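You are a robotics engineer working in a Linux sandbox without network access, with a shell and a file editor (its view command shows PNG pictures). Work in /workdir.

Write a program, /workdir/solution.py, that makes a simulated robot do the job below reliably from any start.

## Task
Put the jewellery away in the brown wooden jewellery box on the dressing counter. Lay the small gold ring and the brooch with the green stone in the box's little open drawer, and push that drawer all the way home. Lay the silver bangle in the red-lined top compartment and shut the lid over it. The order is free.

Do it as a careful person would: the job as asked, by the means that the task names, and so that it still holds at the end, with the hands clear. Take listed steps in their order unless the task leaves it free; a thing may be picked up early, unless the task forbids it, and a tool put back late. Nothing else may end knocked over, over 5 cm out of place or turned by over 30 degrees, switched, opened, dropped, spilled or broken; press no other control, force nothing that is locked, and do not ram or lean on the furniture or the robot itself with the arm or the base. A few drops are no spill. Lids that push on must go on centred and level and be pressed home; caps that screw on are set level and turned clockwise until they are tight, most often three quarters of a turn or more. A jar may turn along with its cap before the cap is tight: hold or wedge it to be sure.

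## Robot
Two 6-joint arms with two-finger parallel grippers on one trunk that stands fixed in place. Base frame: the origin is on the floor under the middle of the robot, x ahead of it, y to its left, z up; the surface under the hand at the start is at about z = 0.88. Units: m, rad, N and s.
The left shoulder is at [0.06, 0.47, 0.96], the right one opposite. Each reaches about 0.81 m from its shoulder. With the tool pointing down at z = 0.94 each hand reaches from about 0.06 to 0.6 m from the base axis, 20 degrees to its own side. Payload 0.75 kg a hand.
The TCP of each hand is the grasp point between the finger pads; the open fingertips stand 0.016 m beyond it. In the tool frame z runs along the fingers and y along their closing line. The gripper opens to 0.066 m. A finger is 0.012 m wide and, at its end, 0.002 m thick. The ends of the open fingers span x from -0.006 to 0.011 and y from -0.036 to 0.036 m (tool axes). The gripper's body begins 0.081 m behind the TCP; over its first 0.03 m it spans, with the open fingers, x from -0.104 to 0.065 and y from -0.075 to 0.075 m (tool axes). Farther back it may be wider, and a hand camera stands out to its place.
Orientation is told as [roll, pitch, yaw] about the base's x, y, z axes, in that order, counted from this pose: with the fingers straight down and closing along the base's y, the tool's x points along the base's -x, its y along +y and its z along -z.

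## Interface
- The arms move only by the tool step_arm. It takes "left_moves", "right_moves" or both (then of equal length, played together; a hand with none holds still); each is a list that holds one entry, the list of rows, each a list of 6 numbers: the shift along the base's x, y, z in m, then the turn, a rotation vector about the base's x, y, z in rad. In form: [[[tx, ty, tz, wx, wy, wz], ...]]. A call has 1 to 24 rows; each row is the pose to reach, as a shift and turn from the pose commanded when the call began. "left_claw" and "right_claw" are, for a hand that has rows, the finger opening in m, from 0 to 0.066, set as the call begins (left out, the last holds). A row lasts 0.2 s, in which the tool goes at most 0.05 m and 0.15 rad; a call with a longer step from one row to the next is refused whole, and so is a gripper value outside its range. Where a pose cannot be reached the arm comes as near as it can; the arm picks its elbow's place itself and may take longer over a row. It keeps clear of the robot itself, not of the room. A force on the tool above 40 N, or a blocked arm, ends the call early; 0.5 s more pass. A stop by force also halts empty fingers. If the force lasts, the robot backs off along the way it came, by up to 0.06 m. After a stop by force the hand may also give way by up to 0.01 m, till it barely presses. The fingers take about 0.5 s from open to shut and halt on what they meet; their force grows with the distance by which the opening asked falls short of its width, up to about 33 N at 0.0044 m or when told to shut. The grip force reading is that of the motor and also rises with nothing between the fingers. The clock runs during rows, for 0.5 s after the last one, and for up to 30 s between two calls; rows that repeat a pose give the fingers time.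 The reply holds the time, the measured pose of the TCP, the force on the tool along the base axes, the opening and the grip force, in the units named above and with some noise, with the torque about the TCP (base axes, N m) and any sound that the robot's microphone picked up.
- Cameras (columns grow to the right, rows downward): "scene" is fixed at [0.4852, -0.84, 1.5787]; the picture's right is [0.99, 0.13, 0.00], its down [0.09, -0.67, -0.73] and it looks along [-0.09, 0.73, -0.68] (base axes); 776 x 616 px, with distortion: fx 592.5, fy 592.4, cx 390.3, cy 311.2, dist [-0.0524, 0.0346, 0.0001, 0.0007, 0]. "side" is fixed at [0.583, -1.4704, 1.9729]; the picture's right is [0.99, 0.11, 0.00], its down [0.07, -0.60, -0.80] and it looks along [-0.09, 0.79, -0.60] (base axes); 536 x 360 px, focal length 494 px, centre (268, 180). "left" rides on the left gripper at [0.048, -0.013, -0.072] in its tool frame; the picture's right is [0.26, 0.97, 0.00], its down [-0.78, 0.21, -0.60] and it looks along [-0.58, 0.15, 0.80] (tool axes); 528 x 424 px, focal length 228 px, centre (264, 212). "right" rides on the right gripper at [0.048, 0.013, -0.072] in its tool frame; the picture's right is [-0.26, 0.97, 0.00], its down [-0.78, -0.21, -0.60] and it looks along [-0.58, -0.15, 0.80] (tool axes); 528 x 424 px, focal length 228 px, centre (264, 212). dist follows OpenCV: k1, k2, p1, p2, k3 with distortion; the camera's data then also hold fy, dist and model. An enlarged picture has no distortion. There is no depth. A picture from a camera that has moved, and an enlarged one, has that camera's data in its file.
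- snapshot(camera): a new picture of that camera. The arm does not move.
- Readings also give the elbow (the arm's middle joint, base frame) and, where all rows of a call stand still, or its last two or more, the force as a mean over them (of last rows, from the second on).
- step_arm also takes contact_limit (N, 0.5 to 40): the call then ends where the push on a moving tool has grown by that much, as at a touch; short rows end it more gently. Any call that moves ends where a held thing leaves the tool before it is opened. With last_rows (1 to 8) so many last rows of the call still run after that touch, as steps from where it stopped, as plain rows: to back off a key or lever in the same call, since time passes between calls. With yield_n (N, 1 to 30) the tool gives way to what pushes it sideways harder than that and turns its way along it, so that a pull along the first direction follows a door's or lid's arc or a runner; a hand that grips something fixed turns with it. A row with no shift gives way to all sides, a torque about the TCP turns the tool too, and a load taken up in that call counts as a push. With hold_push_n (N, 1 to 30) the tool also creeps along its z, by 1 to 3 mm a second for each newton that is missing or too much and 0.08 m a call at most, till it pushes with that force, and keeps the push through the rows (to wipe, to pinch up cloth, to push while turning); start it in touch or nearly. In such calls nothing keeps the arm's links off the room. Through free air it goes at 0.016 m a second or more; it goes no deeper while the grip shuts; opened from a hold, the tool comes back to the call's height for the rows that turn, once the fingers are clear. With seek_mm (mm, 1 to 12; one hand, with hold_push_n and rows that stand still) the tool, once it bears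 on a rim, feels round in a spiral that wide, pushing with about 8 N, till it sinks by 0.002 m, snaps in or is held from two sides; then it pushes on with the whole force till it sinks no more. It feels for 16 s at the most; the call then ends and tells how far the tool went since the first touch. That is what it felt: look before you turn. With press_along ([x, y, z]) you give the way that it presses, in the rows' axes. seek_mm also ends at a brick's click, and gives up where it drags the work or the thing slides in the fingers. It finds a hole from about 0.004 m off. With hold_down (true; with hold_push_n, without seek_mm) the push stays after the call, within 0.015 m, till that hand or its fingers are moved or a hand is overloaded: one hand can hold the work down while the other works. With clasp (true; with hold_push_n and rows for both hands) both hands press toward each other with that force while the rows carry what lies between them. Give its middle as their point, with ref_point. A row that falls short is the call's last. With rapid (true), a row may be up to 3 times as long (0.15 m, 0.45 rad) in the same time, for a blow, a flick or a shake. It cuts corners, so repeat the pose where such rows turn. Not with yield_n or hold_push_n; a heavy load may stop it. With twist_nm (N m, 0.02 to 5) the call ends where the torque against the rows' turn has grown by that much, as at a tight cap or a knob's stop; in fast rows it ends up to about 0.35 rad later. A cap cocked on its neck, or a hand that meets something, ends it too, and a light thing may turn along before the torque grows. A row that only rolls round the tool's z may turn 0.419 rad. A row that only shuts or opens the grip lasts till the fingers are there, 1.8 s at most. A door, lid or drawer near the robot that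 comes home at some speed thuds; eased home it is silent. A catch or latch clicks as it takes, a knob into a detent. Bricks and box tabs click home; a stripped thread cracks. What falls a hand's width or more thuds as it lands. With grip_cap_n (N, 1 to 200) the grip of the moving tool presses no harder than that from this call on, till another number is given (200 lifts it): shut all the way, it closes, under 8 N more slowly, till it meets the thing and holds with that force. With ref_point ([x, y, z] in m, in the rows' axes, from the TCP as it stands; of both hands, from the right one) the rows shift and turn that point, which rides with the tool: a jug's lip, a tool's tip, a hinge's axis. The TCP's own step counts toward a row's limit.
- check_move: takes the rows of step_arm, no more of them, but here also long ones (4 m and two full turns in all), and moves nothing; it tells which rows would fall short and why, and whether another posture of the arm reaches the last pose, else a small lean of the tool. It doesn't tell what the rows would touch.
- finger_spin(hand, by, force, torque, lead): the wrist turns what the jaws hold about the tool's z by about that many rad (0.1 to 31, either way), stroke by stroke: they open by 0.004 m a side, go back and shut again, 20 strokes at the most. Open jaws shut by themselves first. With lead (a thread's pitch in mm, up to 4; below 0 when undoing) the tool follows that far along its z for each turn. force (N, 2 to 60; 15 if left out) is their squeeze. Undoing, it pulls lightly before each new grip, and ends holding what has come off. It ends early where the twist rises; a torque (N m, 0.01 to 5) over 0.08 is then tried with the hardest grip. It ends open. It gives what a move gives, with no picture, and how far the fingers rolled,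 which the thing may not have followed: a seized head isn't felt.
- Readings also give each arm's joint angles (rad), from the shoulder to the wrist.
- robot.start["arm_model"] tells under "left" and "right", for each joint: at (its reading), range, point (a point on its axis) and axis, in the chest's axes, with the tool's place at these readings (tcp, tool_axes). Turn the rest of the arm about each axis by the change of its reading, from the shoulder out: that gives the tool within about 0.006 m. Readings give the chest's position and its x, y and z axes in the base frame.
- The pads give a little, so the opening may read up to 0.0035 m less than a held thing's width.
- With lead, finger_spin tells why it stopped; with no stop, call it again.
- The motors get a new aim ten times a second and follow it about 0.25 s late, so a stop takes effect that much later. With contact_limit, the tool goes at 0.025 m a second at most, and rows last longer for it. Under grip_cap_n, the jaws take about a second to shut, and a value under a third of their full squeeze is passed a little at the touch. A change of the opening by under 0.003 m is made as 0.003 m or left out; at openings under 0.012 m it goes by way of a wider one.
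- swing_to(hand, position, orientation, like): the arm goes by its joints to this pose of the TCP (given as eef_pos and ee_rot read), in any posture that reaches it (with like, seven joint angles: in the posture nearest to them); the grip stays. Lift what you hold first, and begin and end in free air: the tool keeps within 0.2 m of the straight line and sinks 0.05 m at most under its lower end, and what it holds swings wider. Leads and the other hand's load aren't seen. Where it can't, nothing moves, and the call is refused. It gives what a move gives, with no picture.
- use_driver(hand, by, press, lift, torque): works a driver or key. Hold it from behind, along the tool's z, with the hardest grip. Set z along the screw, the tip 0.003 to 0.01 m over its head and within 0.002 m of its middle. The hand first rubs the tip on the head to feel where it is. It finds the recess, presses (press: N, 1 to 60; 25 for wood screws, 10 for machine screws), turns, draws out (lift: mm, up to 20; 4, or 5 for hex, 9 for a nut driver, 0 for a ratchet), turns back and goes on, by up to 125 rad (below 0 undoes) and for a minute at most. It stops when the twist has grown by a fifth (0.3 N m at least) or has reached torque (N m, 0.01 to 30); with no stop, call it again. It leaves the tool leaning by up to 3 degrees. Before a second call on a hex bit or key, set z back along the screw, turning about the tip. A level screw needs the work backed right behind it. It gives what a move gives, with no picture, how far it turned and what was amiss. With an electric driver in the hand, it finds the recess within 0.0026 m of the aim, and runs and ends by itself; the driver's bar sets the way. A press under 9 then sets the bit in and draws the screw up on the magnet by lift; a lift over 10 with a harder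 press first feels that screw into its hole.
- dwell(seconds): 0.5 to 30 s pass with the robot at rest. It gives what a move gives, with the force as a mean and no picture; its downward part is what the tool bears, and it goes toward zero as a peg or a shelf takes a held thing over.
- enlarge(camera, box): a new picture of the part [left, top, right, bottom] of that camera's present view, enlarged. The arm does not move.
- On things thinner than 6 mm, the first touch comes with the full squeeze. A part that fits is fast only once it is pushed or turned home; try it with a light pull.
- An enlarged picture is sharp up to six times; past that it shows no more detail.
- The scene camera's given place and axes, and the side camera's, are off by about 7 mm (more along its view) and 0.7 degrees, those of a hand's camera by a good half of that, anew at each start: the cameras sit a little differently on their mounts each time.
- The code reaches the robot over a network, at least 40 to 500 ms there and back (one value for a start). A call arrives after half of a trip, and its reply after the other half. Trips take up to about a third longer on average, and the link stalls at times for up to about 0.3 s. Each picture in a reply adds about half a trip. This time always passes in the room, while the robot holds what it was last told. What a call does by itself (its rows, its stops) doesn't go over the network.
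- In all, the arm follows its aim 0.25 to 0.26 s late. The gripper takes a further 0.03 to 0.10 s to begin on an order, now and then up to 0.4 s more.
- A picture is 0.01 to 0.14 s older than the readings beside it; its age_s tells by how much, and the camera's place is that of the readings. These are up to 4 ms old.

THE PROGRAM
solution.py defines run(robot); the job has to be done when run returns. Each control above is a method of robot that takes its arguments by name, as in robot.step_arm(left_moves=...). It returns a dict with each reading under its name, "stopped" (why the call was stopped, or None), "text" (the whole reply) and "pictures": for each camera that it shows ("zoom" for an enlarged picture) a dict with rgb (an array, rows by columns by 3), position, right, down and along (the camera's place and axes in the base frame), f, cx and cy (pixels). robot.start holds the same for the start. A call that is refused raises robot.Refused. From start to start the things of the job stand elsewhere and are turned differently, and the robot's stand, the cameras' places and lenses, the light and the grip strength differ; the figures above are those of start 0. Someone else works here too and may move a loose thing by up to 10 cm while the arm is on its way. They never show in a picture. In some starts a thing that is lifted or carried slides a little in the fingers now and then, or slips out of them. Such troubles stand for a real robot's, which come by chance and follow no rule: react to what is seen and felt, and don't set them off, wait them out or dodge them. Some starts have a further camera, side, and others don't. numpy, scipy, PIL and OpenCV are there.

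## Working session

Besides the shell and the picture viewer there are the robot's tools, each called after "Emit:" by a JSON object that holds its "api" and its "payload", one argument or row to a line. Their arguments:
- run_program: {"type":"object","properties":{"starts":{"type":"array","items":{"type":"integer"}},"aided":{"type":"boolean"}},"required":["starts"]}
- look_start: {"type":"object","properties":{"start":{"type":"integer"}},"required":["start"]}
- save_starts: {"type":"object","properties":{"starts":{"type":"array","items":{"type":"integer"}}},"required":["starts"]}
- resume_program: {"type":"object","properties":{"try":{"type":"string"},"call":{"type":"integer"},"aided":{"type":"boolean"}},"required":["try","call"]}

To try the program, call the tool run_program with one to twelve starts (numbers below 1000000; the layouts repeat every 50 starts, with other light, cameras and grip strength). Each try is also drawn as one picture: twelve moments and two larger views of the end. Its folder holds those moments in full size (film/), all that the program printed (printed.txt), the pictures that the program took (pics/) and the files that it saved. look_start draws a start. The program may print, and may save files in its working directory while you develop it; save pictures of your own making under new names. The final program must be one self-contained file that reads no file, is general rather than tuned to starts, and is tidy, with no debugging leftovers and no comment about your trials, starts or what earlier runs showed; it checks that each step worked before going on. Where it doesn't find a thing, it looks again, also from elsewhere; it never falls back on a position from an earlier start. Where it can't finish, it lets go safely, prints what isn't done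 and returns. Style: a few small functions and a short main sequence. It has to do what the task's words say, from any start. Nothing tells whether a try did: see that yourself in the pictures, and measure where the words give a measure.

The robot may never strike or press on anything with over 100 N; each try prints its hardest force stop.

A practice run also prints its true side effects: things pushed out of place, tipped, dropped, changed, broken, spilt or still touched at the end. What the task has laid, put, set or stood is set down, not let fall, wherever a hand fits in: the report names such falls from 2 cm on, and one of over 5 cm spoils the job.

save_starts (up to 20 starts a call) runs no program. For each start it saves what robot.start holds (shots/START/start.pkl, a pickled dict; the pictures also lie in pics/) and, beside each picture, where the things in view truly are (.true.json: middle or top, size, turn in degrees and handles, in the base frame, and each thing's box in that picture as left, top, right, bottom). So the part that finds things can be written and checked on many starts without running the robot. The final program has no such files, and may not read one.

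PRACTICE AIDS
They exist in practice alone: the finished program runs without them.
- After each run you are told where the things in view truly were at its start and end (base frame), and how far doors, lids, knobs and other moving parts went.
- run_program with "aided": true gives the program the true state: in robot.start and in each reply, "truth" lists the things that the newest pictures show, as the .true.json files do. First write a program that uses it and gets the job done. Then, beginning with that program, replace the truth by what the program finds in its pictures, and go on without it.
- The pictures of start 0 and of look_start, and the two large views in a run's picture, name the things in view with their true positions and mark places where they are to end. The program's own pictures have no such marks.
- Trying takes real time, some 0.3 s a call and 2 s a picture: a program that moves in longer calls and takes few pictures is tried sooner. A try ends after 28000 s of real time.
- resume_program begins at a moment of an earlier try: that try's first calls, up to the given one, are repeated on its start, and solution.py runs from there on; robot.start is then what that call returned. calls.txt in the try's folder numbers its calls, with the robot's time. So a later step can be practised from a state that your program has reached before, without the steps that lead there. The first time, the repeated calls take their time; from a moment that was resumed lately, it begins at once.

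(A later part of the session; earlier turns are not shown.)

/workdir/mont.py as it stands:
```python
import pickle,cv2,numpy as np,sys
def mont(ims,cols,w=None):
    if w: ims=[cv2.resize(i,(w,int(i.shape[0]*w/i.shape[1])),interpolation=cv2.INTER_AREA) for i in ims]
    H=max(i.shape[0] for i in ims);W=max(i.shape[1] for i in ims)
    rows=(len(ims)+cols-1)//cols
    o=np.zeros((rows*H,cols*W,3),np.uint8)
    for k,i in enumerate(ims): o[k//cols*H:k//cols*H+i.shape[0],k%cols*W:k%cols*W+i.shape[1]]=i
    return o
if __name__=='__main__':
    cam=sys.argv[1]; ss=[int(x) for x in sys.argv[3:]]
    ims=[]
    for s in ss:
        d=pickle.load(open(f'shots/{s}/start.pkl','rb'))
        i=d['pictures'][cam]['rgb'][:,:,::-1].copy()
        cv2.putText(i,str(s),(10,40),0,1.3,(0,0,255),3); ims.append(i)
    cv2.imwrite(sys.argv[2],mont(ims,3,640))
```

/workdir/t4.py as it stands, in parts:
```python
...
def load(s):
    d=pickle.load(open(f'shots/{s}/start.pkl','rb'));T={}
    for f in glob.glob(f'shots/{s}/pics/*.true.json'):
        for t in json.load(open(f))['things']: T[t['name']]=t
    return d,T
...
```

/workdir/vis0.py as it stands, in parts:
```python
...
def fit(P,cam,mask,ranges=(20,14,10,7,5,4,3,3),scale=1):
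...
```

View /workdir/v/a.png

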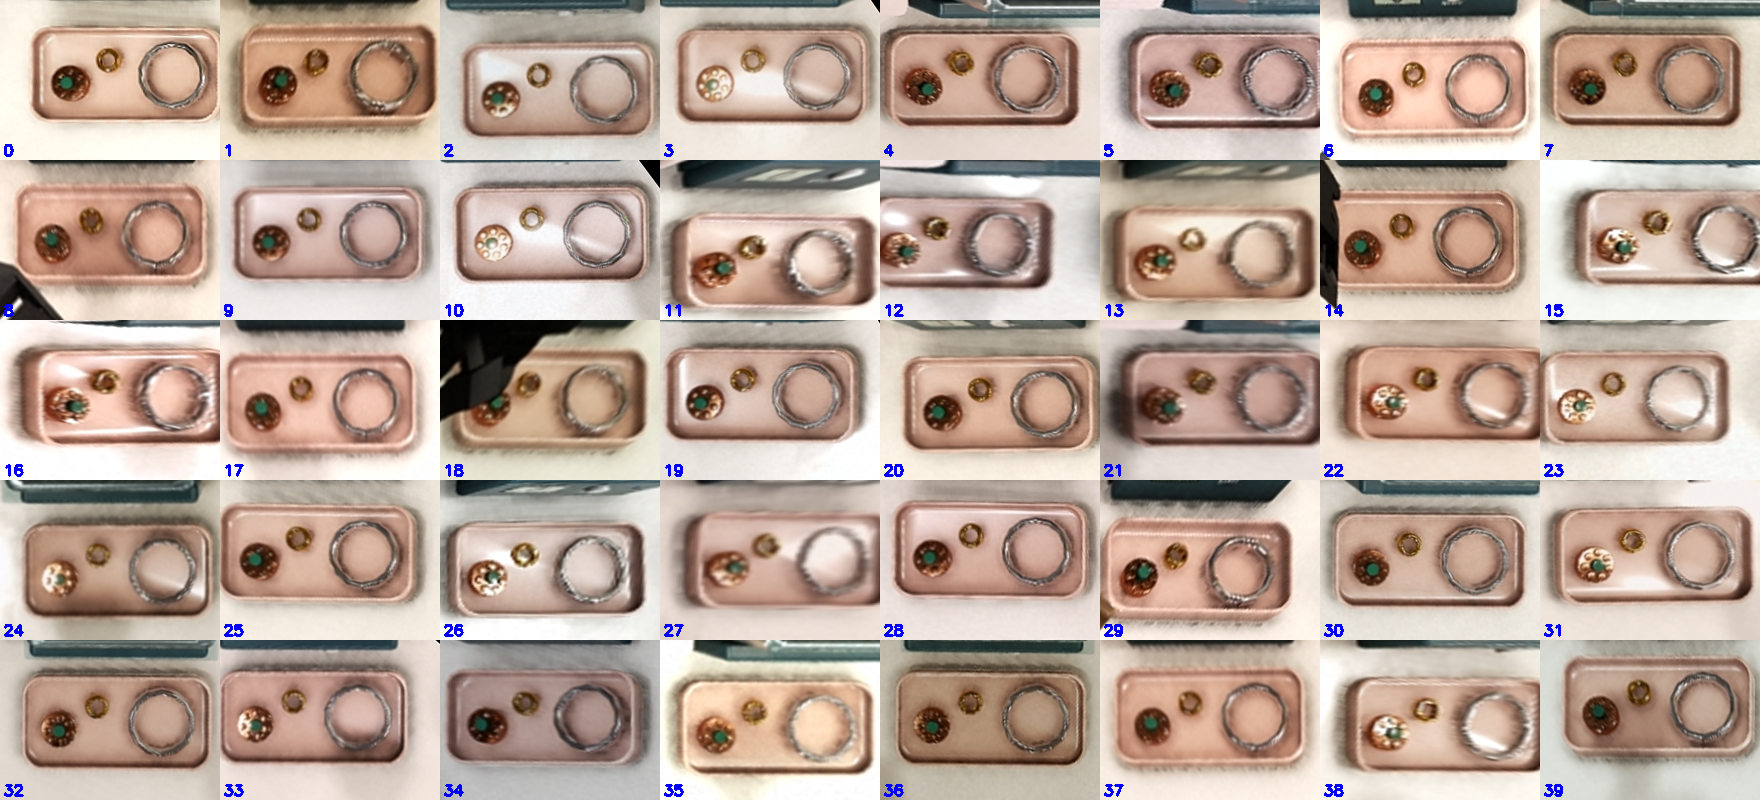

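```bash
cd /workdir; mkdir -p src; cat > src/10_head.py <<'E'
"""Put the jewellery away: ring and brooch into the drawer, bangle into the top, both shut.

The fixed camera finds the box, the pieces and the clutter. Each hand then learns where it truly is
by fitting a model of the box to its own camera's pictures. Hand poses and paths are chosen by a
search for reach and clearance. A piece goes to the left hand by way of the counter where the right
one cannot reach into the box.

Poses are (p, R): the point between the fingertips and the tool's axes. The box's own frame has its
origin on the counter under its middle, x toward its front and z up.
"""
from dataclasses import dataclass, replace

import cv2
import numpy as np
from scipy import ndimage
from scipy.spatial.transform import Rotation

COUNTER = 0.88
UP = np.array([0.0, 0.0, 1.0])


class Trouble(Exception):
    """A step did not work; the main sequence looks afresh and tries again."""


def turn(vector):
    """Rotation matrices of rotation vectors."""
    vector = np.asarray(vector, float)
    return Rotation.from_rotvec(vector.reshape(-1, 3)).as_matrix().reshape(vector.shape + (3,))


def about(axis, angle):
    """Rotation matrices about the x (0), y (1) or z (2) axis."""
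    return turn(np.multiply.outer(angle, np.eye(3)[axis]))


def norm(vector):
    return np.linalg.norm(vector, axis=-1)


def grid(*axes):
    """All combinations of the values, one to a row."""
    return np.stack(np.meshgrid(*axes, indexing="ij"), -1).reshape(-1, len(axes))


def circle(count):
    """Level unit vectors all round."""
    return about(2, np.arange(count) * 2 * np.pi / count)[:, :, 0]

E
cat > src/20_pictures.py <<'E'

# ---------------------------------------------------------------- pictures

@dataclass
class View:
    """A picture with its pinhole camera. Its layers are log brightness, log red/green, log green/blue."""
    layers: np.ndarray
    p: np.ndarray
    R: np.ndarray
    f: float
    centre: np.ndarray
    clear: np.ndarray

    def project(self, points):
        local = (points - self.p) @ self.R
        return self.centre + self.f * local[..., :2] / np.maximum(local[..., 2:], 1e-3)

    def rays(self, pixels):
        flat = (pixels - self.centre) / self.f
        return np.concatenate([flat, np.ones_like(flat[..., :1])], -1) @ self.R.T

    def sample(self, image, pixels, outside=0.0):
        """Values of an image at an array of pixels (rows, columns, 2)."""
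        at = np.clip(pixels - 0.5, -9, 9999).astype(np.float32)
        return cv2.remap(image, at, None, cv2.INTER_LINEAR, borderValue=outside)

    def from_above(self, low, size, step):
        """The level plane through the corner low, indexed [x, y]: its layers and where it is seen."""
        cells = np.stack(np.meshgrid(*[np.arange(0, s, step) for s in size], [0.0], indexing="ij"), -1)
        pixels = self.project(low + cells[:, :, 0])
        shrink = self.f * step / norm(low + [size[0] / 2, size[1] / 2, 0] - self.p)
        layers = cv2.GaussianBlur(self.layers, (0, 0), max(0.35 * shrink, 0.3))
        return self.sample(layers, pixels), self.sample(self.clear, pixels) > 0.99


def whiteness(rgb):
    """The colour cast of a picture, from its bright parts that are not burnt out."""
    pixels = rgb[::3, ::3].reshape(-1, 3).astype(np.float32)
    pixels = pixels[(pixels.min(1) > 0.7 * pixels.max(1)) & (pixels.min(1) > 110) & (pixels.max(1) < 250)]
    return np.median(pixels / pixels.mean(1, keepdims=True), 0) if len(pixels) > 100 else np.ones(3, np.float32)


def make_view(picture, white=None):
    rgb, f, cx, cy = (picture[key] for key in ("rgb", "f", "cx", "cy"))
    if picture.get("dist") is not None:
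        given, wanted = (np.array([[f, 0, cx - 0.5], [0, fy, cy - 0.5], [0, 0, 1]]) for fy in (picture["fy"], f))
        rgb = cv2.undistort(rgb, given, np.array(picture["dist"]), None, wanted)
    white = whiteness(rgb) if white is None else white
    colour = cv2.GaussianBlur(rgb.astype(np.float32), (0, 0), 0.6) / white + 8
    logs = np.log(colour)
    layers = np.dstack([np.log(colour.mean(2)), logs[..., 0] - logs[..., 1], logs[..., 1] - logs[..., 2]])
    axes = Rotation.from_matrix(np.array([picture[key] for key in ("right", "down", "along")]).T).as_matrix()
    return View(layers, np.array(picture["position"], float), axes, f, np.array([cx, cy]),
                np.ones(rgb.shape[:2], np.float32))


def ramp(value, low, high):
    """0 at low, 1 at high."""
    return np.clip((value - low) / (high - low), 0, 1)


def strongest_steps(strength, offsets, reach):
    """For each row of edge strengths along a line: the place and height of its best peak near the middle."""
    rows = np.arange(len(strength))
    peak = np.clip((strength * np.exp(-0.5 * (offsets / reach) ** 2)).argmax(1), 1, len(offsets) - 2)
    before, top, after = (strength[rows, peak + k] for k in (-1, 0, 1))
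    part = np.clip(0.5 * (before - after) / np.minimum(before - 2 * top + after, -1e-9), -0.5, 0.5)
    return offsets[peak] + part * (offsets[1] - offsets[0]), top


def refine(state, spread, aim, find_edges, reaches):
    """Adjust a state so that model points fall on the edges found for them, as a Kalman update.

    aim(state, points) gives their pixels; find_edges(state, reach) gives the points, the edges' pixels
    and normals, and how many were looked for. Returns the state, its spread and the share that fit.
    """
    prior, firmness, count = state, np.linalg.inv(spread), len(state)
    for reach in reaches:
        points, pixels, normals, sought = find_edges(state, reach)
        if len(points) < 15:
            return prior, spread, 0.0
        noise = max(reach / 4, 0.8)
        for _ in range(3):
            miss = ((pixels - aim(state, points)) * normals).sum(1)
            slopes = np.array([(aim(state + 1e-5 * e, points) - aim(state, points)) for e in np.eye(count)])
            slopes = (slopes * normals).sum(2).T / 1e-5
            change = np.zeros(count)
            for width in (4, 2, 1, 1, 1):
                weights = 1 / (1 + ((miss - slopes @ change) / (width * noise)) ** 2) ** 2 / (4 * noise) ** 2
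                total = firmness + slopes.T @ (slopes * weights[:, None])
                change = np.linalg.solve(total, slopes.T @ (weights * miss) + firmness @ (prior - state))
            state = state + change
    return state, np.linalg.inv(total), (np.abs(miss - slopes @ change) < 1.5).sum() / sought

E
cat > src/30_box.py <<'E'

# ---------------------------------------------------------------- the box

WOOD, LINING, BRASS = 1, 2, 3
HINGE = np.array([-0.048, 0.0, 0.069])
TOP_FLOOR, DRAWER_FLOOR, FRONT = 0.039, 0.011, 0.0485
DRAWER_OUT, LID_UP = 0.06, np.radians(85)


@dataclass
class Box:
    x: float
    y: float
    yaw: float
    drawer: float = DRAWER_OUT
    lid: float = LID_UP

    @property
    def axes(self):
        return about(2, self.yaw)

    def world(self, local):
        return np.asarray(local) @ self.axes.T + [self.x, self.y, COUNTER]

    def local(self, points):
        return (points - np.array([self.x, self.y, COUNTER])) @ self.axes

    def parts(self):
        """Blocks as (middle, half size, axes, material, what moves it: 0 nothing, 1 drawer, 2 lid)."""
        def block(xs, ys, zs, material=WOOD, mover=0, axes=np.eye(3), origin=0):
            low, high = np.array([xs, ys, zs]).T
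            return self.world(origin + axes @ (low + high) / 2), (high - low) / 2, self.axes @ axes, material, mover

        deep, wide, face, tray = (-0.048, 0.048), (-0.08, 0.08), FRONT + self.drawer, (-0.072, 0.072)
        return [block(deep, wide, (0, 0.036)),
                block((-0.042, 0.042), (-0.074, 0.074), (0.03, TOP_FLOOR), LINING),
                block((-0.048, -0.042), wide, (0, 0.068)),
                block((0.042, 0.048), wide, (0.03, 0.068)),
                block(deep, (-0.08, -0.074), (0, 0.068)),
                block(deep, (0.074, 0.08), (0, 0.068)),
                block((0, face), tray, (0.007, DRAWER_FLOOR), WOOD, 1),
                block((face - 0.004, face), tray, (0.007, 0.032), WOOD, 1),
                block((0, face), (-0.072, -0.068), (0.007, 0.032), WOOD, 1),
                block((0, face), (0.068, 0.072), (0.007, 0.032), WOOD, 1),
                block((face, face + 0.015), (-0.004, 0.004), (0.016, 0.024), BRASS, 1),
                block((0.0025, 0.1015), (-0.0795, 0.0795), (0.0005, 0.0085), WOOD, 2, about(1, -self.lid), HINGE)]

    def cast(self, origin, rays):
        """Depth and material (0 for none) of what each ray meets first."""
        depth, materials = np.full(len(rays), np.inf), np.zeros(len(rays), int)
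        for middle, half, axes, material, _ in self.parts():
            start, pace = (origin - middle) @ axes, 1 / (rays @ axes + 1e-12)
            a, b = (-half - start) * pace, (half - start) * pace
            enter, leave = np.minimum(a, b).max(1), np.maximum(a, b).min(1)
            hit = (enter < leave) & (enter > 0) & (enter < depth)
            depth[hit], materials[hit] = enter[hit], material
        return depth, materials

    def distance(self, points):
        """Signed distance of points from the box."""
        flat, best = points.reshape(-1, 3), np.full(points.size // 3, np.inf)
        near = norm(flat - self.world([0.02, 0, 0.06])) < 0.25
        close = flat[near].astype(np.float32)
        for middle, half, axes, _, _ in self.parts():
            x, y, z = (np.abs((close - np.float32(middle)) @ np.float32(axes)) - np.float32(half)).T
            outside = np.sqrt(np.maximum(x, 0) ** 2 + np.maximum(y, 0) ** 2 + np.maximum(z, 0) ** 2)
            best[near] = np.minimum(best[near], outside + np.minimum(np.maximum(np.maximum(x, y), z), 0))
        return np.minimum(best, 0.1).reshape(points.shape[:-1])

    def outline(self, view):
        """Points where wood borders on something else in a view: the points, outward normals, parts."""
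        points, ways, owners = [], [], []
        for number, (middle, half, axes, _, _) in enumerate(self.parts()):
            for k in np.flatnonzero(half > 0.008):
                ends = [[-h, h] for h in half]
                ends[k] = np.linspace(-half[k], half[k], int(half[k] / 0.0015))[1:-1]
                points.append(middle + grid(*ends) @ axes.T)
                ways.append(np.tile(axes[:, k], (len(points[-1]), 1)))
                owners.append(np.full(len(points[-1]), number))
        points, ways, owners = (np.concatenate(a) for a in (points, ways, owners))
        pixels, depth = view.project(points), (points - view.p) @ view.R[:, 2]
        normals = (view.project(points + 1e-4 * ways) - pixels)[:, ::-1] * [1, -1]
        normals /= norm(normals)[:, None] + 1e-12
        (near_a, a), (near_b, b) = (self.cast(view.p, view.rays(pixels + s * normals)) for s in (0.03, -0.03))
        keep = ((a == WOOD) != (b == WOOD)) & (a != BRASS) & (b != BRASS)
        keep &= np.abs(np.minimum(near_a, near_b) - depth) < 0.001
        return points[keep], (normals * np.where(a == WOOD, -1, 1)[:, None])[keep], owners[keep]


def wood_and_lining(view):
    _, red, yellow = np.moveaxis(view.layers, 2, 0)
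    lining = ramp(red - 1.5 * yellow, 0.2, 0.45) * ramp(view.layers[..., 0], 4.9, 4.7)
    return ramp(yellow, 0.08, 0.3) * ramp(red, 0.05, 0.18) * (1 - lining), lining


def box_edges(view, box, wood, reach):
    """Search across the box's outline for the wood's edge: points, their parts, pixels, normals, number sought."""
    points, normals, owners = box.outline(view)
    if not len(points):
        return points, owners, normals, normals, 1
    offsets = np.arange(-reach - 2, reach + 2.1, 0.5)
    pixels = view.project(points)
    lines = pixels[:, None] + offsets[:, None] * normals[:, None]
    clear = view.sample(view.clear, lines) > 0.99
    strength = -ndimage.gaussian_filter1d(view.sample(wood, lines), 2, order=1, axis=1)
    if reach < 7:
        slope = ndimage.gaussian_filter1d(view.sample(np.exp(view.layers[..., 0]), lines), 1.5, order=1, axis=1)
        strength = np.where(ndimage.maximum_filter1d(strength, 5, axis=1) > 0.02, strength + np.abs(slope) / 60, 0)
    shift, height = strongest_steps(strength * clear, offsets, reach)
    sought = clear[:, len(offsets) // 2]
    good = sought & (height > 0.035)
    return points[good], owners[good], (pixels + shift[:, None] * normals)[good], normals[good], max(sought.sum(), 1)


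def match_box(view, box, wood, lining, reach):
    """Slide the box's picture over a view by up to reach pixels: the best score and that shift."""
    corners = view.project(np.array([m + (grid(*[[-1, 1]] * 3) * h) @ a.T for m, h, a, _, _ in box.parts()]))
    limit = np.array(wood.shape[::-1])
    low, high = np.clip(corners.min((0, 1)), -20, limit), np.clip(corners.max((0, 1)), 0, limit + 20)
    step = max((high - low).max() / 45, 1.0)
    count = int(reach / step) + 1
    xs, ys = (np.arange(low[k] - (count + 4) * step, high[k] + (count + 4) * step, step) for k in (0, 1))
    pixels = np.dstack(np.meshgrid(xs, ys))
    inner = pixels[count:-count, count:-count]
    material = box.cast(view.p, view.rays(inner.reshape(-1, 2)))[1].reshape(inner.shape[:2])
    rim = ndimage.binary_dilation(material > 0, iterations=3) & (material == 0)
    score = 0
    for image, kind in ((wood, WOOD), (lining, LINING)):
        seen = view.sample(cv2.GaussianBlur((image - 0.3) * view.clear, (0, 0), step / 2), pixels)
        pattern = np.where(material == kind, 1.0, np.where((material > 0) | rim, -0.5, 0.0))
        score = score + cv2.matchTemplate(seen, pattern.astype(np.float32), cv2.TM_CCORR)
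    row, column = np.unravel_index(score.argmax(), score.shape)
    return score.max() / max((material > 0).sum(), 1), (np.array([column, row]) - count) * step


def slide(view, box, shift):
    """The box moved over the counter so that its picture shifts by so many pixels."""
    middle = box.world([0, 0, 0.05])
    ray = view.rays(view.project(middle) + shift)
    x, y, _ = view.p + ray * (middle[2] - view.p[2]) / ray[2]
    return replace(box, x=x, y=y)


def search_box(view, like):
    """The rough pose of the box anywhere in a view, its drawer and lid standing as in like."""
    wood, lining = wood_and_lining(view)
    low, step = np.array([0.12, -0.6, COUNTER + 0.05]), 0.005
    above = replace(view, layers=np.dstack([wood, lining, wood]).astype(np.float32)).from_above(low, (0.5, 1.2), step)[0]
    heat = cv2.GaussianBlur(above[..., 0] + 3 * above[..., 1], (0, 0), 8)
    peaks = np.argwhere((heat == ndimage.maximum_filter(heat, 21)) & (heat > 0.5 * heat.max()))
    best = (-1, like)
    for cell in sorted(peaks, key=lambda c: -heat[tuple(c)])[:3]:
        x, y = low[:2] + cell * step
        for yaw in np.arange(0, 2 * np.pi, np.pi / 15):
            box = replace(like, x=x, y=y, yaw=yaw)
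            score, shift = match_box(view, box, wood, lining, 0.07 * view.f / norm(box.world(0 * UP) - view.p))
            if score > best[0]:
                best = (score, slide(view, box, shift))
    return best[1]


def fit_box(view, box, spreads, reaches=(20, 14, 9, 6, 4, 3)):
    """Fit x, y, yaw, drawer and lid to a fixed camera's view, which may be a little off itself.

    Returns the box and the share of its outline that fits.
    """
    wood, anchor = wood_and_lining(view)[0], box.world([0, 0, 0.05])

    def unpack(state):
        swing = turn(state[5:8])
        return Box(*state[:5]), replace(view, R=swing @ view.R, p=anchor + (1 + state[8]) * swing @ (view.p - anchor))

    def find_edges(state, reach):
        box, moved = unpack(state)
        points, owners, *edges = box_edges(moved, box, wood, reach)
        middles, _, axes, _, _ = map(np.array, zip(*box.parts()))
        return np.c_[np.einsum("ni,nij->nj", points - middles[owners], axes[owners]), owners], *edges

    def aim(state, points):
        box, moved = unpack(state)
        middles, _, axes, _, _ = map(np.array, zip(*box.parts()))
        owners = points[:, 3].astype(int)
        return moved.project(middles[owners] + np.einsum("nij,nj->ni", axes[owners], points[:, :3]))

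    state = np.r_[box.x, box.y, box.yaw, box.drawer, box.lid, 0, 0, 0, 0]
    state, _, share = refine(state, np.diag(np.r_[spreads, 0.008, 0.008, 1e-4, 0.008] ** 2), aim, find_edges, reaches)
    return Box(*state[:5]), share

E
cat > build.sh <<'E'
cat src/[0-9]*.py > sol.py
E
sh build.sh; cat > t5.py <<'E'
from sol import *
from t4 import load
import time,sys
from mont import mont
np.set_printoptions(precision=1,suppress=True,linewidth=170)
for s in range(40):
    d,T=load(s);out=[]
    for cam in('scene','side'):
        v=make_view(d['pictures'][cam]);t=time.time()
        b=search_box(v,Box(0,0,0));t1=time.time()-t
        b2,sh=fit_box(v,b,[.02,.02,.2,1e-4,1e-3],(8,6,4,3,2))
        if 'jewel box' not in T: print(s,b2,sh);continue
        tr=np.r_[T['jewel box']['top'][:2],T['jewel box']['yaw']-90]
        e=lambda b:np.r_[(np.array([b.x,b.y])-tr[:2])*1e3,(np.degrees(b.yaw)-tr[2]+180)%360-180]
        out+=[e(b),e(b2),round(sh,2),'|']
    print(s,*out,round(t1,1),round(time.time()-t-t1,1))
E
python3 t5.py
```

```text
0 [  4. -20.   4.] [  5.8 -20.8   0.1] 0.97 | [-1. -5. -8.] [-1.5 -1.8 -1.1] 0.92 | 0.3 0.3
1 [-4. -1.  5.] [-3.  -1.2  0.3] 0.95 | [-14.4 -29.1  -7. ] [-16.  -23.8  -0.7] 0.84 | 0.5 0.3
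2 [-18.  -2.  -2.] [-16.5  -4.    0.4] 0.95 | [-2.8  1.2 -2. ] [-0.2  0.4  0.3] 0.86 | 0.3 0.2
3 [-0. -3.  3.] [ 4.8 -4.9  0.5] 0.98 | [6.7 3.4 3. ] [6.8 2.6 0.8] 0.93 | 0.2 0.2
4 [-0.9 11.5 -4. ] [1.1 9.7 0.2] 0.9 | [-5. -4. -4.] [-4.6 -2.7 -0.2] 0.88 | 0.2 0.2
5 [ -7. -11.   0.] [ -5.1 -10.6   0.4] 0.92 | [ 3. -1.  0.] [ 3.4 -2.4  0. ] 0.95 | 0.5 0.2
6 [-13.3 -11.7  -5. ] [-11.1  -7.6   0.5] 0.97 | [12. -6. -5.] [ 9.8 -4.1 -0.7] 0.9 | 0.2 0.2
7 [ 3.1  0.9 -4. ] [ 5.1  3.6 -0.1] 0.88 | [-0.  1. -4.] [ 0.1  0.3 -0.2] 0.96 | 0.2 0.2
8 [ 3.  1. -2.] [ 4.6 -0.3 -0.8] 0.92 | [ 3.  6. -2.] [4.1 5.7 0.1] 0.96 | 0.2 0.2
9 [ 6. -2.  2.] [ 5.6 -0.3 -0.2] 0.96 | [-3.6  6.2  2. ] [-3.1  1.5  0.2] 0.88 | 0.2 0.2
10 [-1. -3.  6.] [ 1.2 -2.6  0.1] 0.95 | [ 4.4  6.5 -6. ] [ 3.5  9.2 -0.5] 0.84 | 0.2 0.2
11 [-13.2  -5.    3. ] [-16.2  -2.8  -1. ] 0.93 | [5.8 5.9 3. ] [ 8.6  6.4 -0.4] 0.99 | 0.5 0.2
12 [ 2.9 29.6 -4. ] [ 4.  25.  -1.3] 0.82 | [-5.9  3.9 -4. ] [-5.2  3.2  0.5] 0.93 | 0.2 0.2
13 [-13.    2.2  -4. ] [-13.3  -1.9   0.2] 0.96 | [-1.8  4.7 -4. ] [0.8 1.  0.1] 0.99 | 0.5 0.2
14 [-3. 12. -6.] [-2.7 12.8 -0.3] 0.94 | [ 7.  -1.1 -6. ] [ 6.6 -0.9 -1.3] 0.88 | 0.2 0.2
15 [  1. -18.  -6.] [  1.6 -14.3  -0.1] 0.91 | [-9.  2. -6.] [-11.    0.5  -0. ] 0.95 | 0.4 0.2
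16 [ -3. -14.  -2.] [ -0.7 -12.3   0.1] 0.84 | [ -7.7 -10.1  -2. ] [-7.5 -8.2 -0.5] 0.62 | 0.4 0.2
17 [-7.  8.  2.] [-5.  10.1  0.3] 0.97 | [-2. -2.  2.] [ 1.5 -3.1  0.2] 0.9 | 0.4 0.2
18 [-98.9  -1.8 161. ] [-91.4  -3.4 157.7] 0.12 | [-2.2 10.  -7. ] [-3.6 12.4 -0.2] 0.8 | 0.2 0.2
19 [11.  7.  1.] [9.1 5.  0.3] 0.91 | [-4.6  2.4  1. ] [-3.2  2.3  0.2] 0.91 | 0.2 0.2
20 [ -6.5 -11.    3. ] [ -8.3 -14.    0.7] 0.96 | [-4.9 -5.7  3. ] [-4.7 -8.1 -0. ] 0.95 | 0.2 0.2
21 [-2. -4. -2.] [ 1.  -2.2  0.6] 0.97 | [-2.8  9.  -2. ] [-4.6 13.3  0.9] 0.93 | 0.4 0.2
22 [12.1 -6.5  4. ] [12.2 -6.  -1.4] 0.79 | [ 1.4 -6.4  4. ] [ 2.2 -4.5  1.1] 0.92 | 0.2 0.2
23 [ 4.1 10.3  5. ] [2.9 7.7 0.8] 0.75 | [-9.1  7.1  5. ] [-7.6  5.7  0.3] 0.84 | 0.3 0.2
24 [-12.7 -11.6  -3. ] [ -9.7 -12.7   0.5] 0.89 | [-5.8 -9.8 -3. ] [ -6.2 -10.8   0.4] 0.97 | 0.4 0.2
25 [ 8. 24.  0.] [ 8.6 25.2 -0.9] 0.98 | [ 3.7 15.2  0. ] [ 3.3 12.7  0.2] 0.9 | 0.2 0.2
26 [-7.6  4.9  2. ] [-9.3  2.4  0.6] 0.95 | [-4.9 -2.4  2. ] [-2.9 -3.5  0.1] 0.99 | 0.4 0.2
27 [ 1. -9. -3.] [ 0.2 -7.9 -0.6] 0.92 | [-6.5  4.6 -3. ] [-4.4 11.  -0.4] 0.96 | 0.4 0.2
28 [14.6  7.4 -5. ] [12.   5.4 -0.7] 0.94 | [-3.9  1.1 -5. ] [-4.2 -0.1 -0.7] 0.89 | 0.2 0.2
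29 [-4.  9.  2.] [-3.5  8.2 -0.8] 0.94 | [-14.  -1.   2.] [-14.1  -2.6  -0.5] 0.97 | 0.2 0.2
30 [-1.7  2.8 -6. ] [ 2.2  3.8 -0. ] 0.91 | [ 4.9 -2.9 -6. ] [ 7.2 -0.4  0.6] 0.92 | 0.2 0.2
31 [-2.  2.  0.] [-2.6 -0.3  0.8] 0.96 | [ 3. -3.  0.] [ 0.4 -1.6  0.9] 0.93 | 0.2 0.2
32 [  2.7 -10.7  -3. ] [ 2.9 -8.2 -0.5] 0.98 | [-5.2 -2.4 -3. ] [-2.1 -0.5 -0.7] 0.93 | 0.2 0.2
33 [ 2. 18. -3.] [ 5.2 17.2 -0.8] 0.92 | [-13.  -7.  -3.] [-13.4  -6.5  -0.4] 0.96 | 0.4 0.2
34 [ 6.2  1.6 -4. ] [ 6.1  1.7 -1.2] 0.85 | [-3.6  1.2 -4. ] [-3.9 -0.5 -0.5] 0.9 | 0.2 0.2
35 [-4.5  1.1 -3. ] [-5.1  0.1 -0.2] 0.84 | [-2. 12. -3.] [0.1 8.8 0.5] 0.98 | 0.6 0.2
36 [7.  2.5 2. ] [ 8.5  0.9 -0.5] 0.92 | [ 2.6 -2.2  2. ] [-0.1 -1.2  0.1] 0.92 | 0.3 0.3
37 [ -87.8  -60.2 -145. ] [ -87.9  -50.7 -145.9] 0.22 | [ 7.7 -3.9 -1. ] [ 5.7 -3.6  0. ] 0.92 | 0.3 0.3
38 [-7. -8. -5.] [-3.2 -7.2 -1. ] 0.94 | [10.4 -4.2 -5. ] [ 5.6 -0.  -1.1] 0.83 | 0.8 0.2
39 [ 16. -13.   1.] [ 13.6 -11.    0.1] 0.98 | [ 1. -8.  1.] [ 1.3 -7.4 -0.2] 0.86 | 0.8 0.3
```

```bash
cd /workdir; cat > src/40_pieces.py <<'E'

# ---------------------------------------------------------------- the pieces

@dataclass(frozen=True)
class Kind:
    """A piece's sizes: outer radius, half height, width where it is gripped, grip point's way from the middle."""
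    name: str
    radius: float
    half: float
    width: float
    offset: float


RING = Kind("ring", 0.0125, 0.003, 0.025, 0.0)
BROOCH = Kind("brooch", 0.0175, 0.003, 0.035, 0.0)
BANGLE = Kind("bangle", 0.0365, 0.0045, 0.009, 0.032)


def likeness(kind, layers, seen, step):
    """For each cell of a view from above, 0 to 1: how much it looks like the middle of that piece."""
    layers = cv2.GaussianBlur(layers, (0, 0), 0.0009 / step)
    layers[~seen] = np.nan
    margin = int(0.045 / step) + 1
    padded = np.pad(layers, ((margin, margin), (margin, margin), (0, 0)), constant_values=np.nan)

    def at(offset):
        i, j = np.round(offset[:2] / step).astype(int) + margin
        return np.moveaxis(padded[i:i + seen.shape[0], j:j + seen.shape[1]], 2, 0)

    def apart(a, b):
        return np.sqrt(((a[0] - b[0]) * 0.5) ** 2 + (a[1] - b[1]) ** 2 + (a[2] - b[2]) ** 2)

    marks = []
    for way in circle(20):
        if kind is RING:
            hole, band, beside = at(0.002 * way), at(0.0095 * way), at(0.0165 * way)
            gold = [c[2] - 0.5 * np.abs(c[1] - 0.2) for c in (hole, band, beside)]
            marks.append(ramp(gold[1] - gold[2], 0, 0.3) * (0.4 + 0.6 * ramp(gold[1] - gold[0], 0, 0.2)))
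        elif kind is BROOCH:
            stone, disc, edge, beside = at(0.0025 * way), at(0.011 * way), at(0.0155 * way), at(0.0215 * way)
            copper = np.maximum(disc[1], edge[1])
            green = ramp(-stone[1], -0.05, 0.3) * ramp(stone[2], -0.15, 0) * ramp(copper, 0, 0.25)
            marks.append(0.6 * green + 0.4 * ramp(edge[1] + edge[2] - beside[1] - beside[2], 0, 0.4) * ramp(copper, 0.15, 0.4))
        else:
            inside, outside = at(0.023 * way), at(0.040 * way)
            ridge = np.fmax.reduce([np.minimum(apart(band, inside), apart(band, outside))
                                    * ramp(np.abs(band[1]) + np.abs(band[2]), 0.6, 0.3)
                                    for band in (at(r * way) for r in (0.0295, 0.032, 0.0345))])
            marks.append(ramp(ridge - 0.3 * apart(inside, at(0.019 * way)), 0.02, 0.2))
    marks = np.array(marks)
    count = np.isfinite(marks).sum(0)
    return np.nansum(marks, 0) / np.maximum(count, 14)


def spot_piece(view, kind, middle, reach, step=0.001):
    """The likeliest places of a piece within reach (x, y) of a point, at its height: [(score, place), ...]."""
    half = np.asarray(reach) + kind.radius + np.array([0.006, 0.006])
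    low = middle - np.r_[half, 0]
    score = cv2.GaussianBlur(likeness(kind, *view.from_above(low, 2 * half, step), step), (0, 0), 0.0008 / step)
    found = []
    for cell in np.argwhere((score == ndimage.maximum_filter(score, int(0.03 / step))) & (score > 0.1)):
        near = tuple(slice(max(c - int(0.005 / step), 0), c + int(0.005 / step) + 1) for c in cell)
        exact = ndimage.center_of_mass(np.maximum(score[near] - 0.75 * score[tuple(cell)], 0))
        found.append((float(score[tuple(cell)]), low + step * np.r_[exact[0] + near[0].start, exact[1] + near[1].start, 0]))
    return sorted(found, key=lambda pair: -pair[0])

E
sh build.sh; cat > t6.py <<'E'
from sol import *
from t4 import load
import time,sys
from mont import mont
np.set_printoptions(precision=2,suppress=True,linewidth=170)
R=[]
for s in range(40):
    d,T=load(s);out=[]
    v=make_view(d['pictures']['scene']);t=time.time()
    for k in(RING,BROOCH,BANGLE):
        f=spot_piece(v,k,np.array([.47,-.1,.887]),[.27,.55],.0015);tr=np.array(T[k.name]['centre'])
        ok=[x for x in f if norm(x[1]-tr)<.04 ];good=ok[0][0] if ok else 0
        bad=[x for x in f if not ok or x is not ok[0]][:1]
        out+=[k.name[:3],round(good,2),round(bad[0][0],2) if bad else 0,(bad[0][1]-tr)[:2] if bad else '','|']
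    print(s,*out,round(time.time()-t,1))
E
python3 t6.py
```

```text
0 rin 1.0 0.68 [-0.02  0.02] | bro 0.97 0.28 [-0.22  0.48] | ban 0.82 0.7 [ 0.14 -0.03] | 0.8
1 rin 0.95 0.72 [-0.01  0.03] | bro 0.9 0.24 [-0.08  0.34] | ban 0.7 0.75 [0.19 0.39] | 0.8
2 rin 0.98 0.49 [-0.03  0.03] | bro 0.74 0.26 [0.03 0.13] | ban 0.74 0.7 [-0.02  0.29] | 0.8
3 rin 0.95 0.47 [-0.32  0.36] | bro 0.18 0.28 [0.04 0.13] | ban 0.76 0.76 [0.  0.3] | 0.9
4 rin 0.99 0.42 [-0.37  0.36] | bro 0.9 0.27 [0.03 0.12] | ban 0.73 0.74 [-0.    0.35] | 0.8
5 rin 0.99 0.42 [-0.09  0.25] | bro 0.87 0.3 [0.03 0.1 ] | ban 0.78 0.73 [0.   0.29] | 0.9
6 rin 0.94 0.53 [-0.03  0.03] | bro 0.98 0.25 [0.04 0.12] | ban 0.75 0.8 [-0.12  0.33] | 1.2
7 rin 0.98 0.54 [-0.02  0.04] | bro 0.93 0.29 [0.03 0.12] | ban 0.8 0.77 [0.   0.31] | 1.4
8 rin 0.98 0.4 [-0.3   0.49] | bro 0.88 0.23 [0.06 0.13] | ban 0.72 0.8 [0.07 0.51] | 1.0
9 rin 0.98 0.49 [-0.02  0.04] | bro 0.93 0.26 [0.05 0.14] | ban 0.75 0.83 [-0.38  0.12] | 0.8
10 rin 0.86 0.36 [-0.16  0.38] | bro 0.19 0.29 [0.04 0.13] | ban 0.88 0.73 [0.  0.3] | 0.9
11 rin 0.81 0.47 [-0.04  0.03] | bro 0.71 0.28 [0.02 0.1 ] | ban 0.67 0.77 [-0.27 -0.21] | 0.6
12 rin 0.49 0.36 [-0.19  0.22] | bro 0.55 0.32 [0.03 0.13] | ban 0.74 0.79 [-0.    0.37] | 0.6
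13 rin 0.78 0.49 [-0.04  0.03] | bro 0.6 0.28 [0.03 0.1 ] | ban 0.68 0.79 [-0.26 -0.2 ] | 0.6
14 rin 0.99 0.51 [-0.02  0.05] | bro 0.98 0.23 [-0.19  0.35] | ban 0.86 0.8 [0.2  0.32] | 0.7
15 rin 0.87 0.35 [-0.02  0.01] | bro 0.49 0.24 [0.11 0.43] | ban 0.81 0.69 [0.   0.33] | 0.6
16 rin 0.73 0.42 [-0.2   0.38] | bro 0.52 0.31 [0.08 0.34] | ban 0.73 0.75 [-0.    0.34] | 0.8
17 rin 0.97 0.55 [-0.02  0.05] | bro 0.92 0.23 [0.05 0.14] | ban 0.74 0.89 [0.01 0.59] | 0.8
18 rin 0.61 0.57 [-0.  0.] | bro 0.55 0.22 [0.05 0.11] | ban 0.56 0.81 [-0.02 -0.38] | 0.8
19 rin 0.92 0.63 [-0.02  0.05] | bro 0.82 0.26 [0.04 0.14] | ban 0.73 0.76 [0.01 0.3 ] | 0.8
20 rin 1.0 0.65 [-0.03  0.03] | bro 0.96 0.24 [0.03 0.13] | ban 0.82 0.7 [-0.01  0.28] | 0.8
21 rin 0.78 0.31 [0.15 0.31] | bro 0.61 0.27 [0.05 0.5 ] | ban 0.7 0.76 [0.   0.34] | 0.8
22 rin 0.96 0.5 [-0.27  0.24] | bro 0.33 0.3 [0.05 0.09] | ban 0.7 0.68 [0.   0.33] | 0.8
23 rin 0.92 0.47 [-0.21  0.29] | bro 0.29 0.25 [0.04 0.13] | ban 0.73 0.8 [-0.33  0.53] | 0.8
24 rin 0.95 0.43 [-0.17  0.4 ] | bro 0.26 0.26 [0.03 0.12] | ban 0.75 0.73 [0.16 0.13] | 0.8
25 rin 0.99 0.61 [-0.01  0.06] | bro 0.95 0.28 [-0.25  0.57] | ban 0.8 0.69 [-0.34  0.5 ] | 0.8
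26 rin 0.98 0.48 [-0.32  0.26] | bro 0.34 0.35 [0.03 0.11] | ban 0.74 0.73 [-0.27 -0.27] | 0.8
27 rin 0.63 0.39 [-0.25  0.32] | bro 0.34 0.3 [0.04 0.09] | ban 0.6 0.77 [-0.28  0.07] | 0.9
28 rin 0.99 0.49 [-0.01  0.04] | bro 0.95 0.27 [-0.2   0.58] | ban 0.83 0.7 [0.01 0.3 ] | 0.8
29 rin 0.97 0.53 [-0.03  0.05] | bro 0.88 0.26 [-0.14 -0.56] | ban 0.69 0.73 [0.13 0.2 ] | 0.8
30 rin 0.94 0.51 [-0.03  0.04] | bro 0.99 0.28 [0.04 0.12] | ban 0.76 0.72 [-0.    0.33] | 0.8
31 rin 0.98 0.44 [-0.26  0.21] | bro 0.55 0.25 [0.04 0.11] | ban 0.79 0.82 [-0.33 -0.39] | 0.8
32 rin 0.98 0.44 [-0.03  0.03] | bro 0.93 0.28 [0.03 0.11] | ban 0.72 0.77 [0.14 0.15] | 0.8
33 rin 0.93 0.32 [0.2  0.04] | bro 0.7 0.29 [0.07 0.76] | ban 0.69 0.69 [0.   0.32] | 0.7
34 rin 0.94 0.46 [-0.02  0.05] | bro 0.93 0.24 [0.04 0.15] | ban 0.81 0.75 [-0.25  0.9 ] | 0.7
35 rin 0.87 0.53 [-0.25  0.36] | bro 0.82 0.26 [0.06 0.54] | ban 0.55 0.77 [-0.01  0.3 ] | 0.8
36 rin 0.99 0.55 [-0.02  0.04] | bro 0.96 0.27 [0.04 0.12] | ban 0.75 0.68 [0.19 0.74] | 0.7
37 rin 0.92 0.64 [-0.02  0.04] | bro 0.96 0.24 [0.05 0.13] | ban 0.75 0.82 [ 0.11 -0.01] | 0.8
38 rin 0.66 0.34 [0.09 0.46] | bro 0.23 0.29 [0.03 0.09] | ban 0.71 0.68 [0.21 0.62] | 0.8
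39 rin 0.99 0.51 [-0.01  0.03] | bro 0.92 0.24 [0.07 0.12] | ban 0.83 0.71 [0.18 0.12] | 0.8
```

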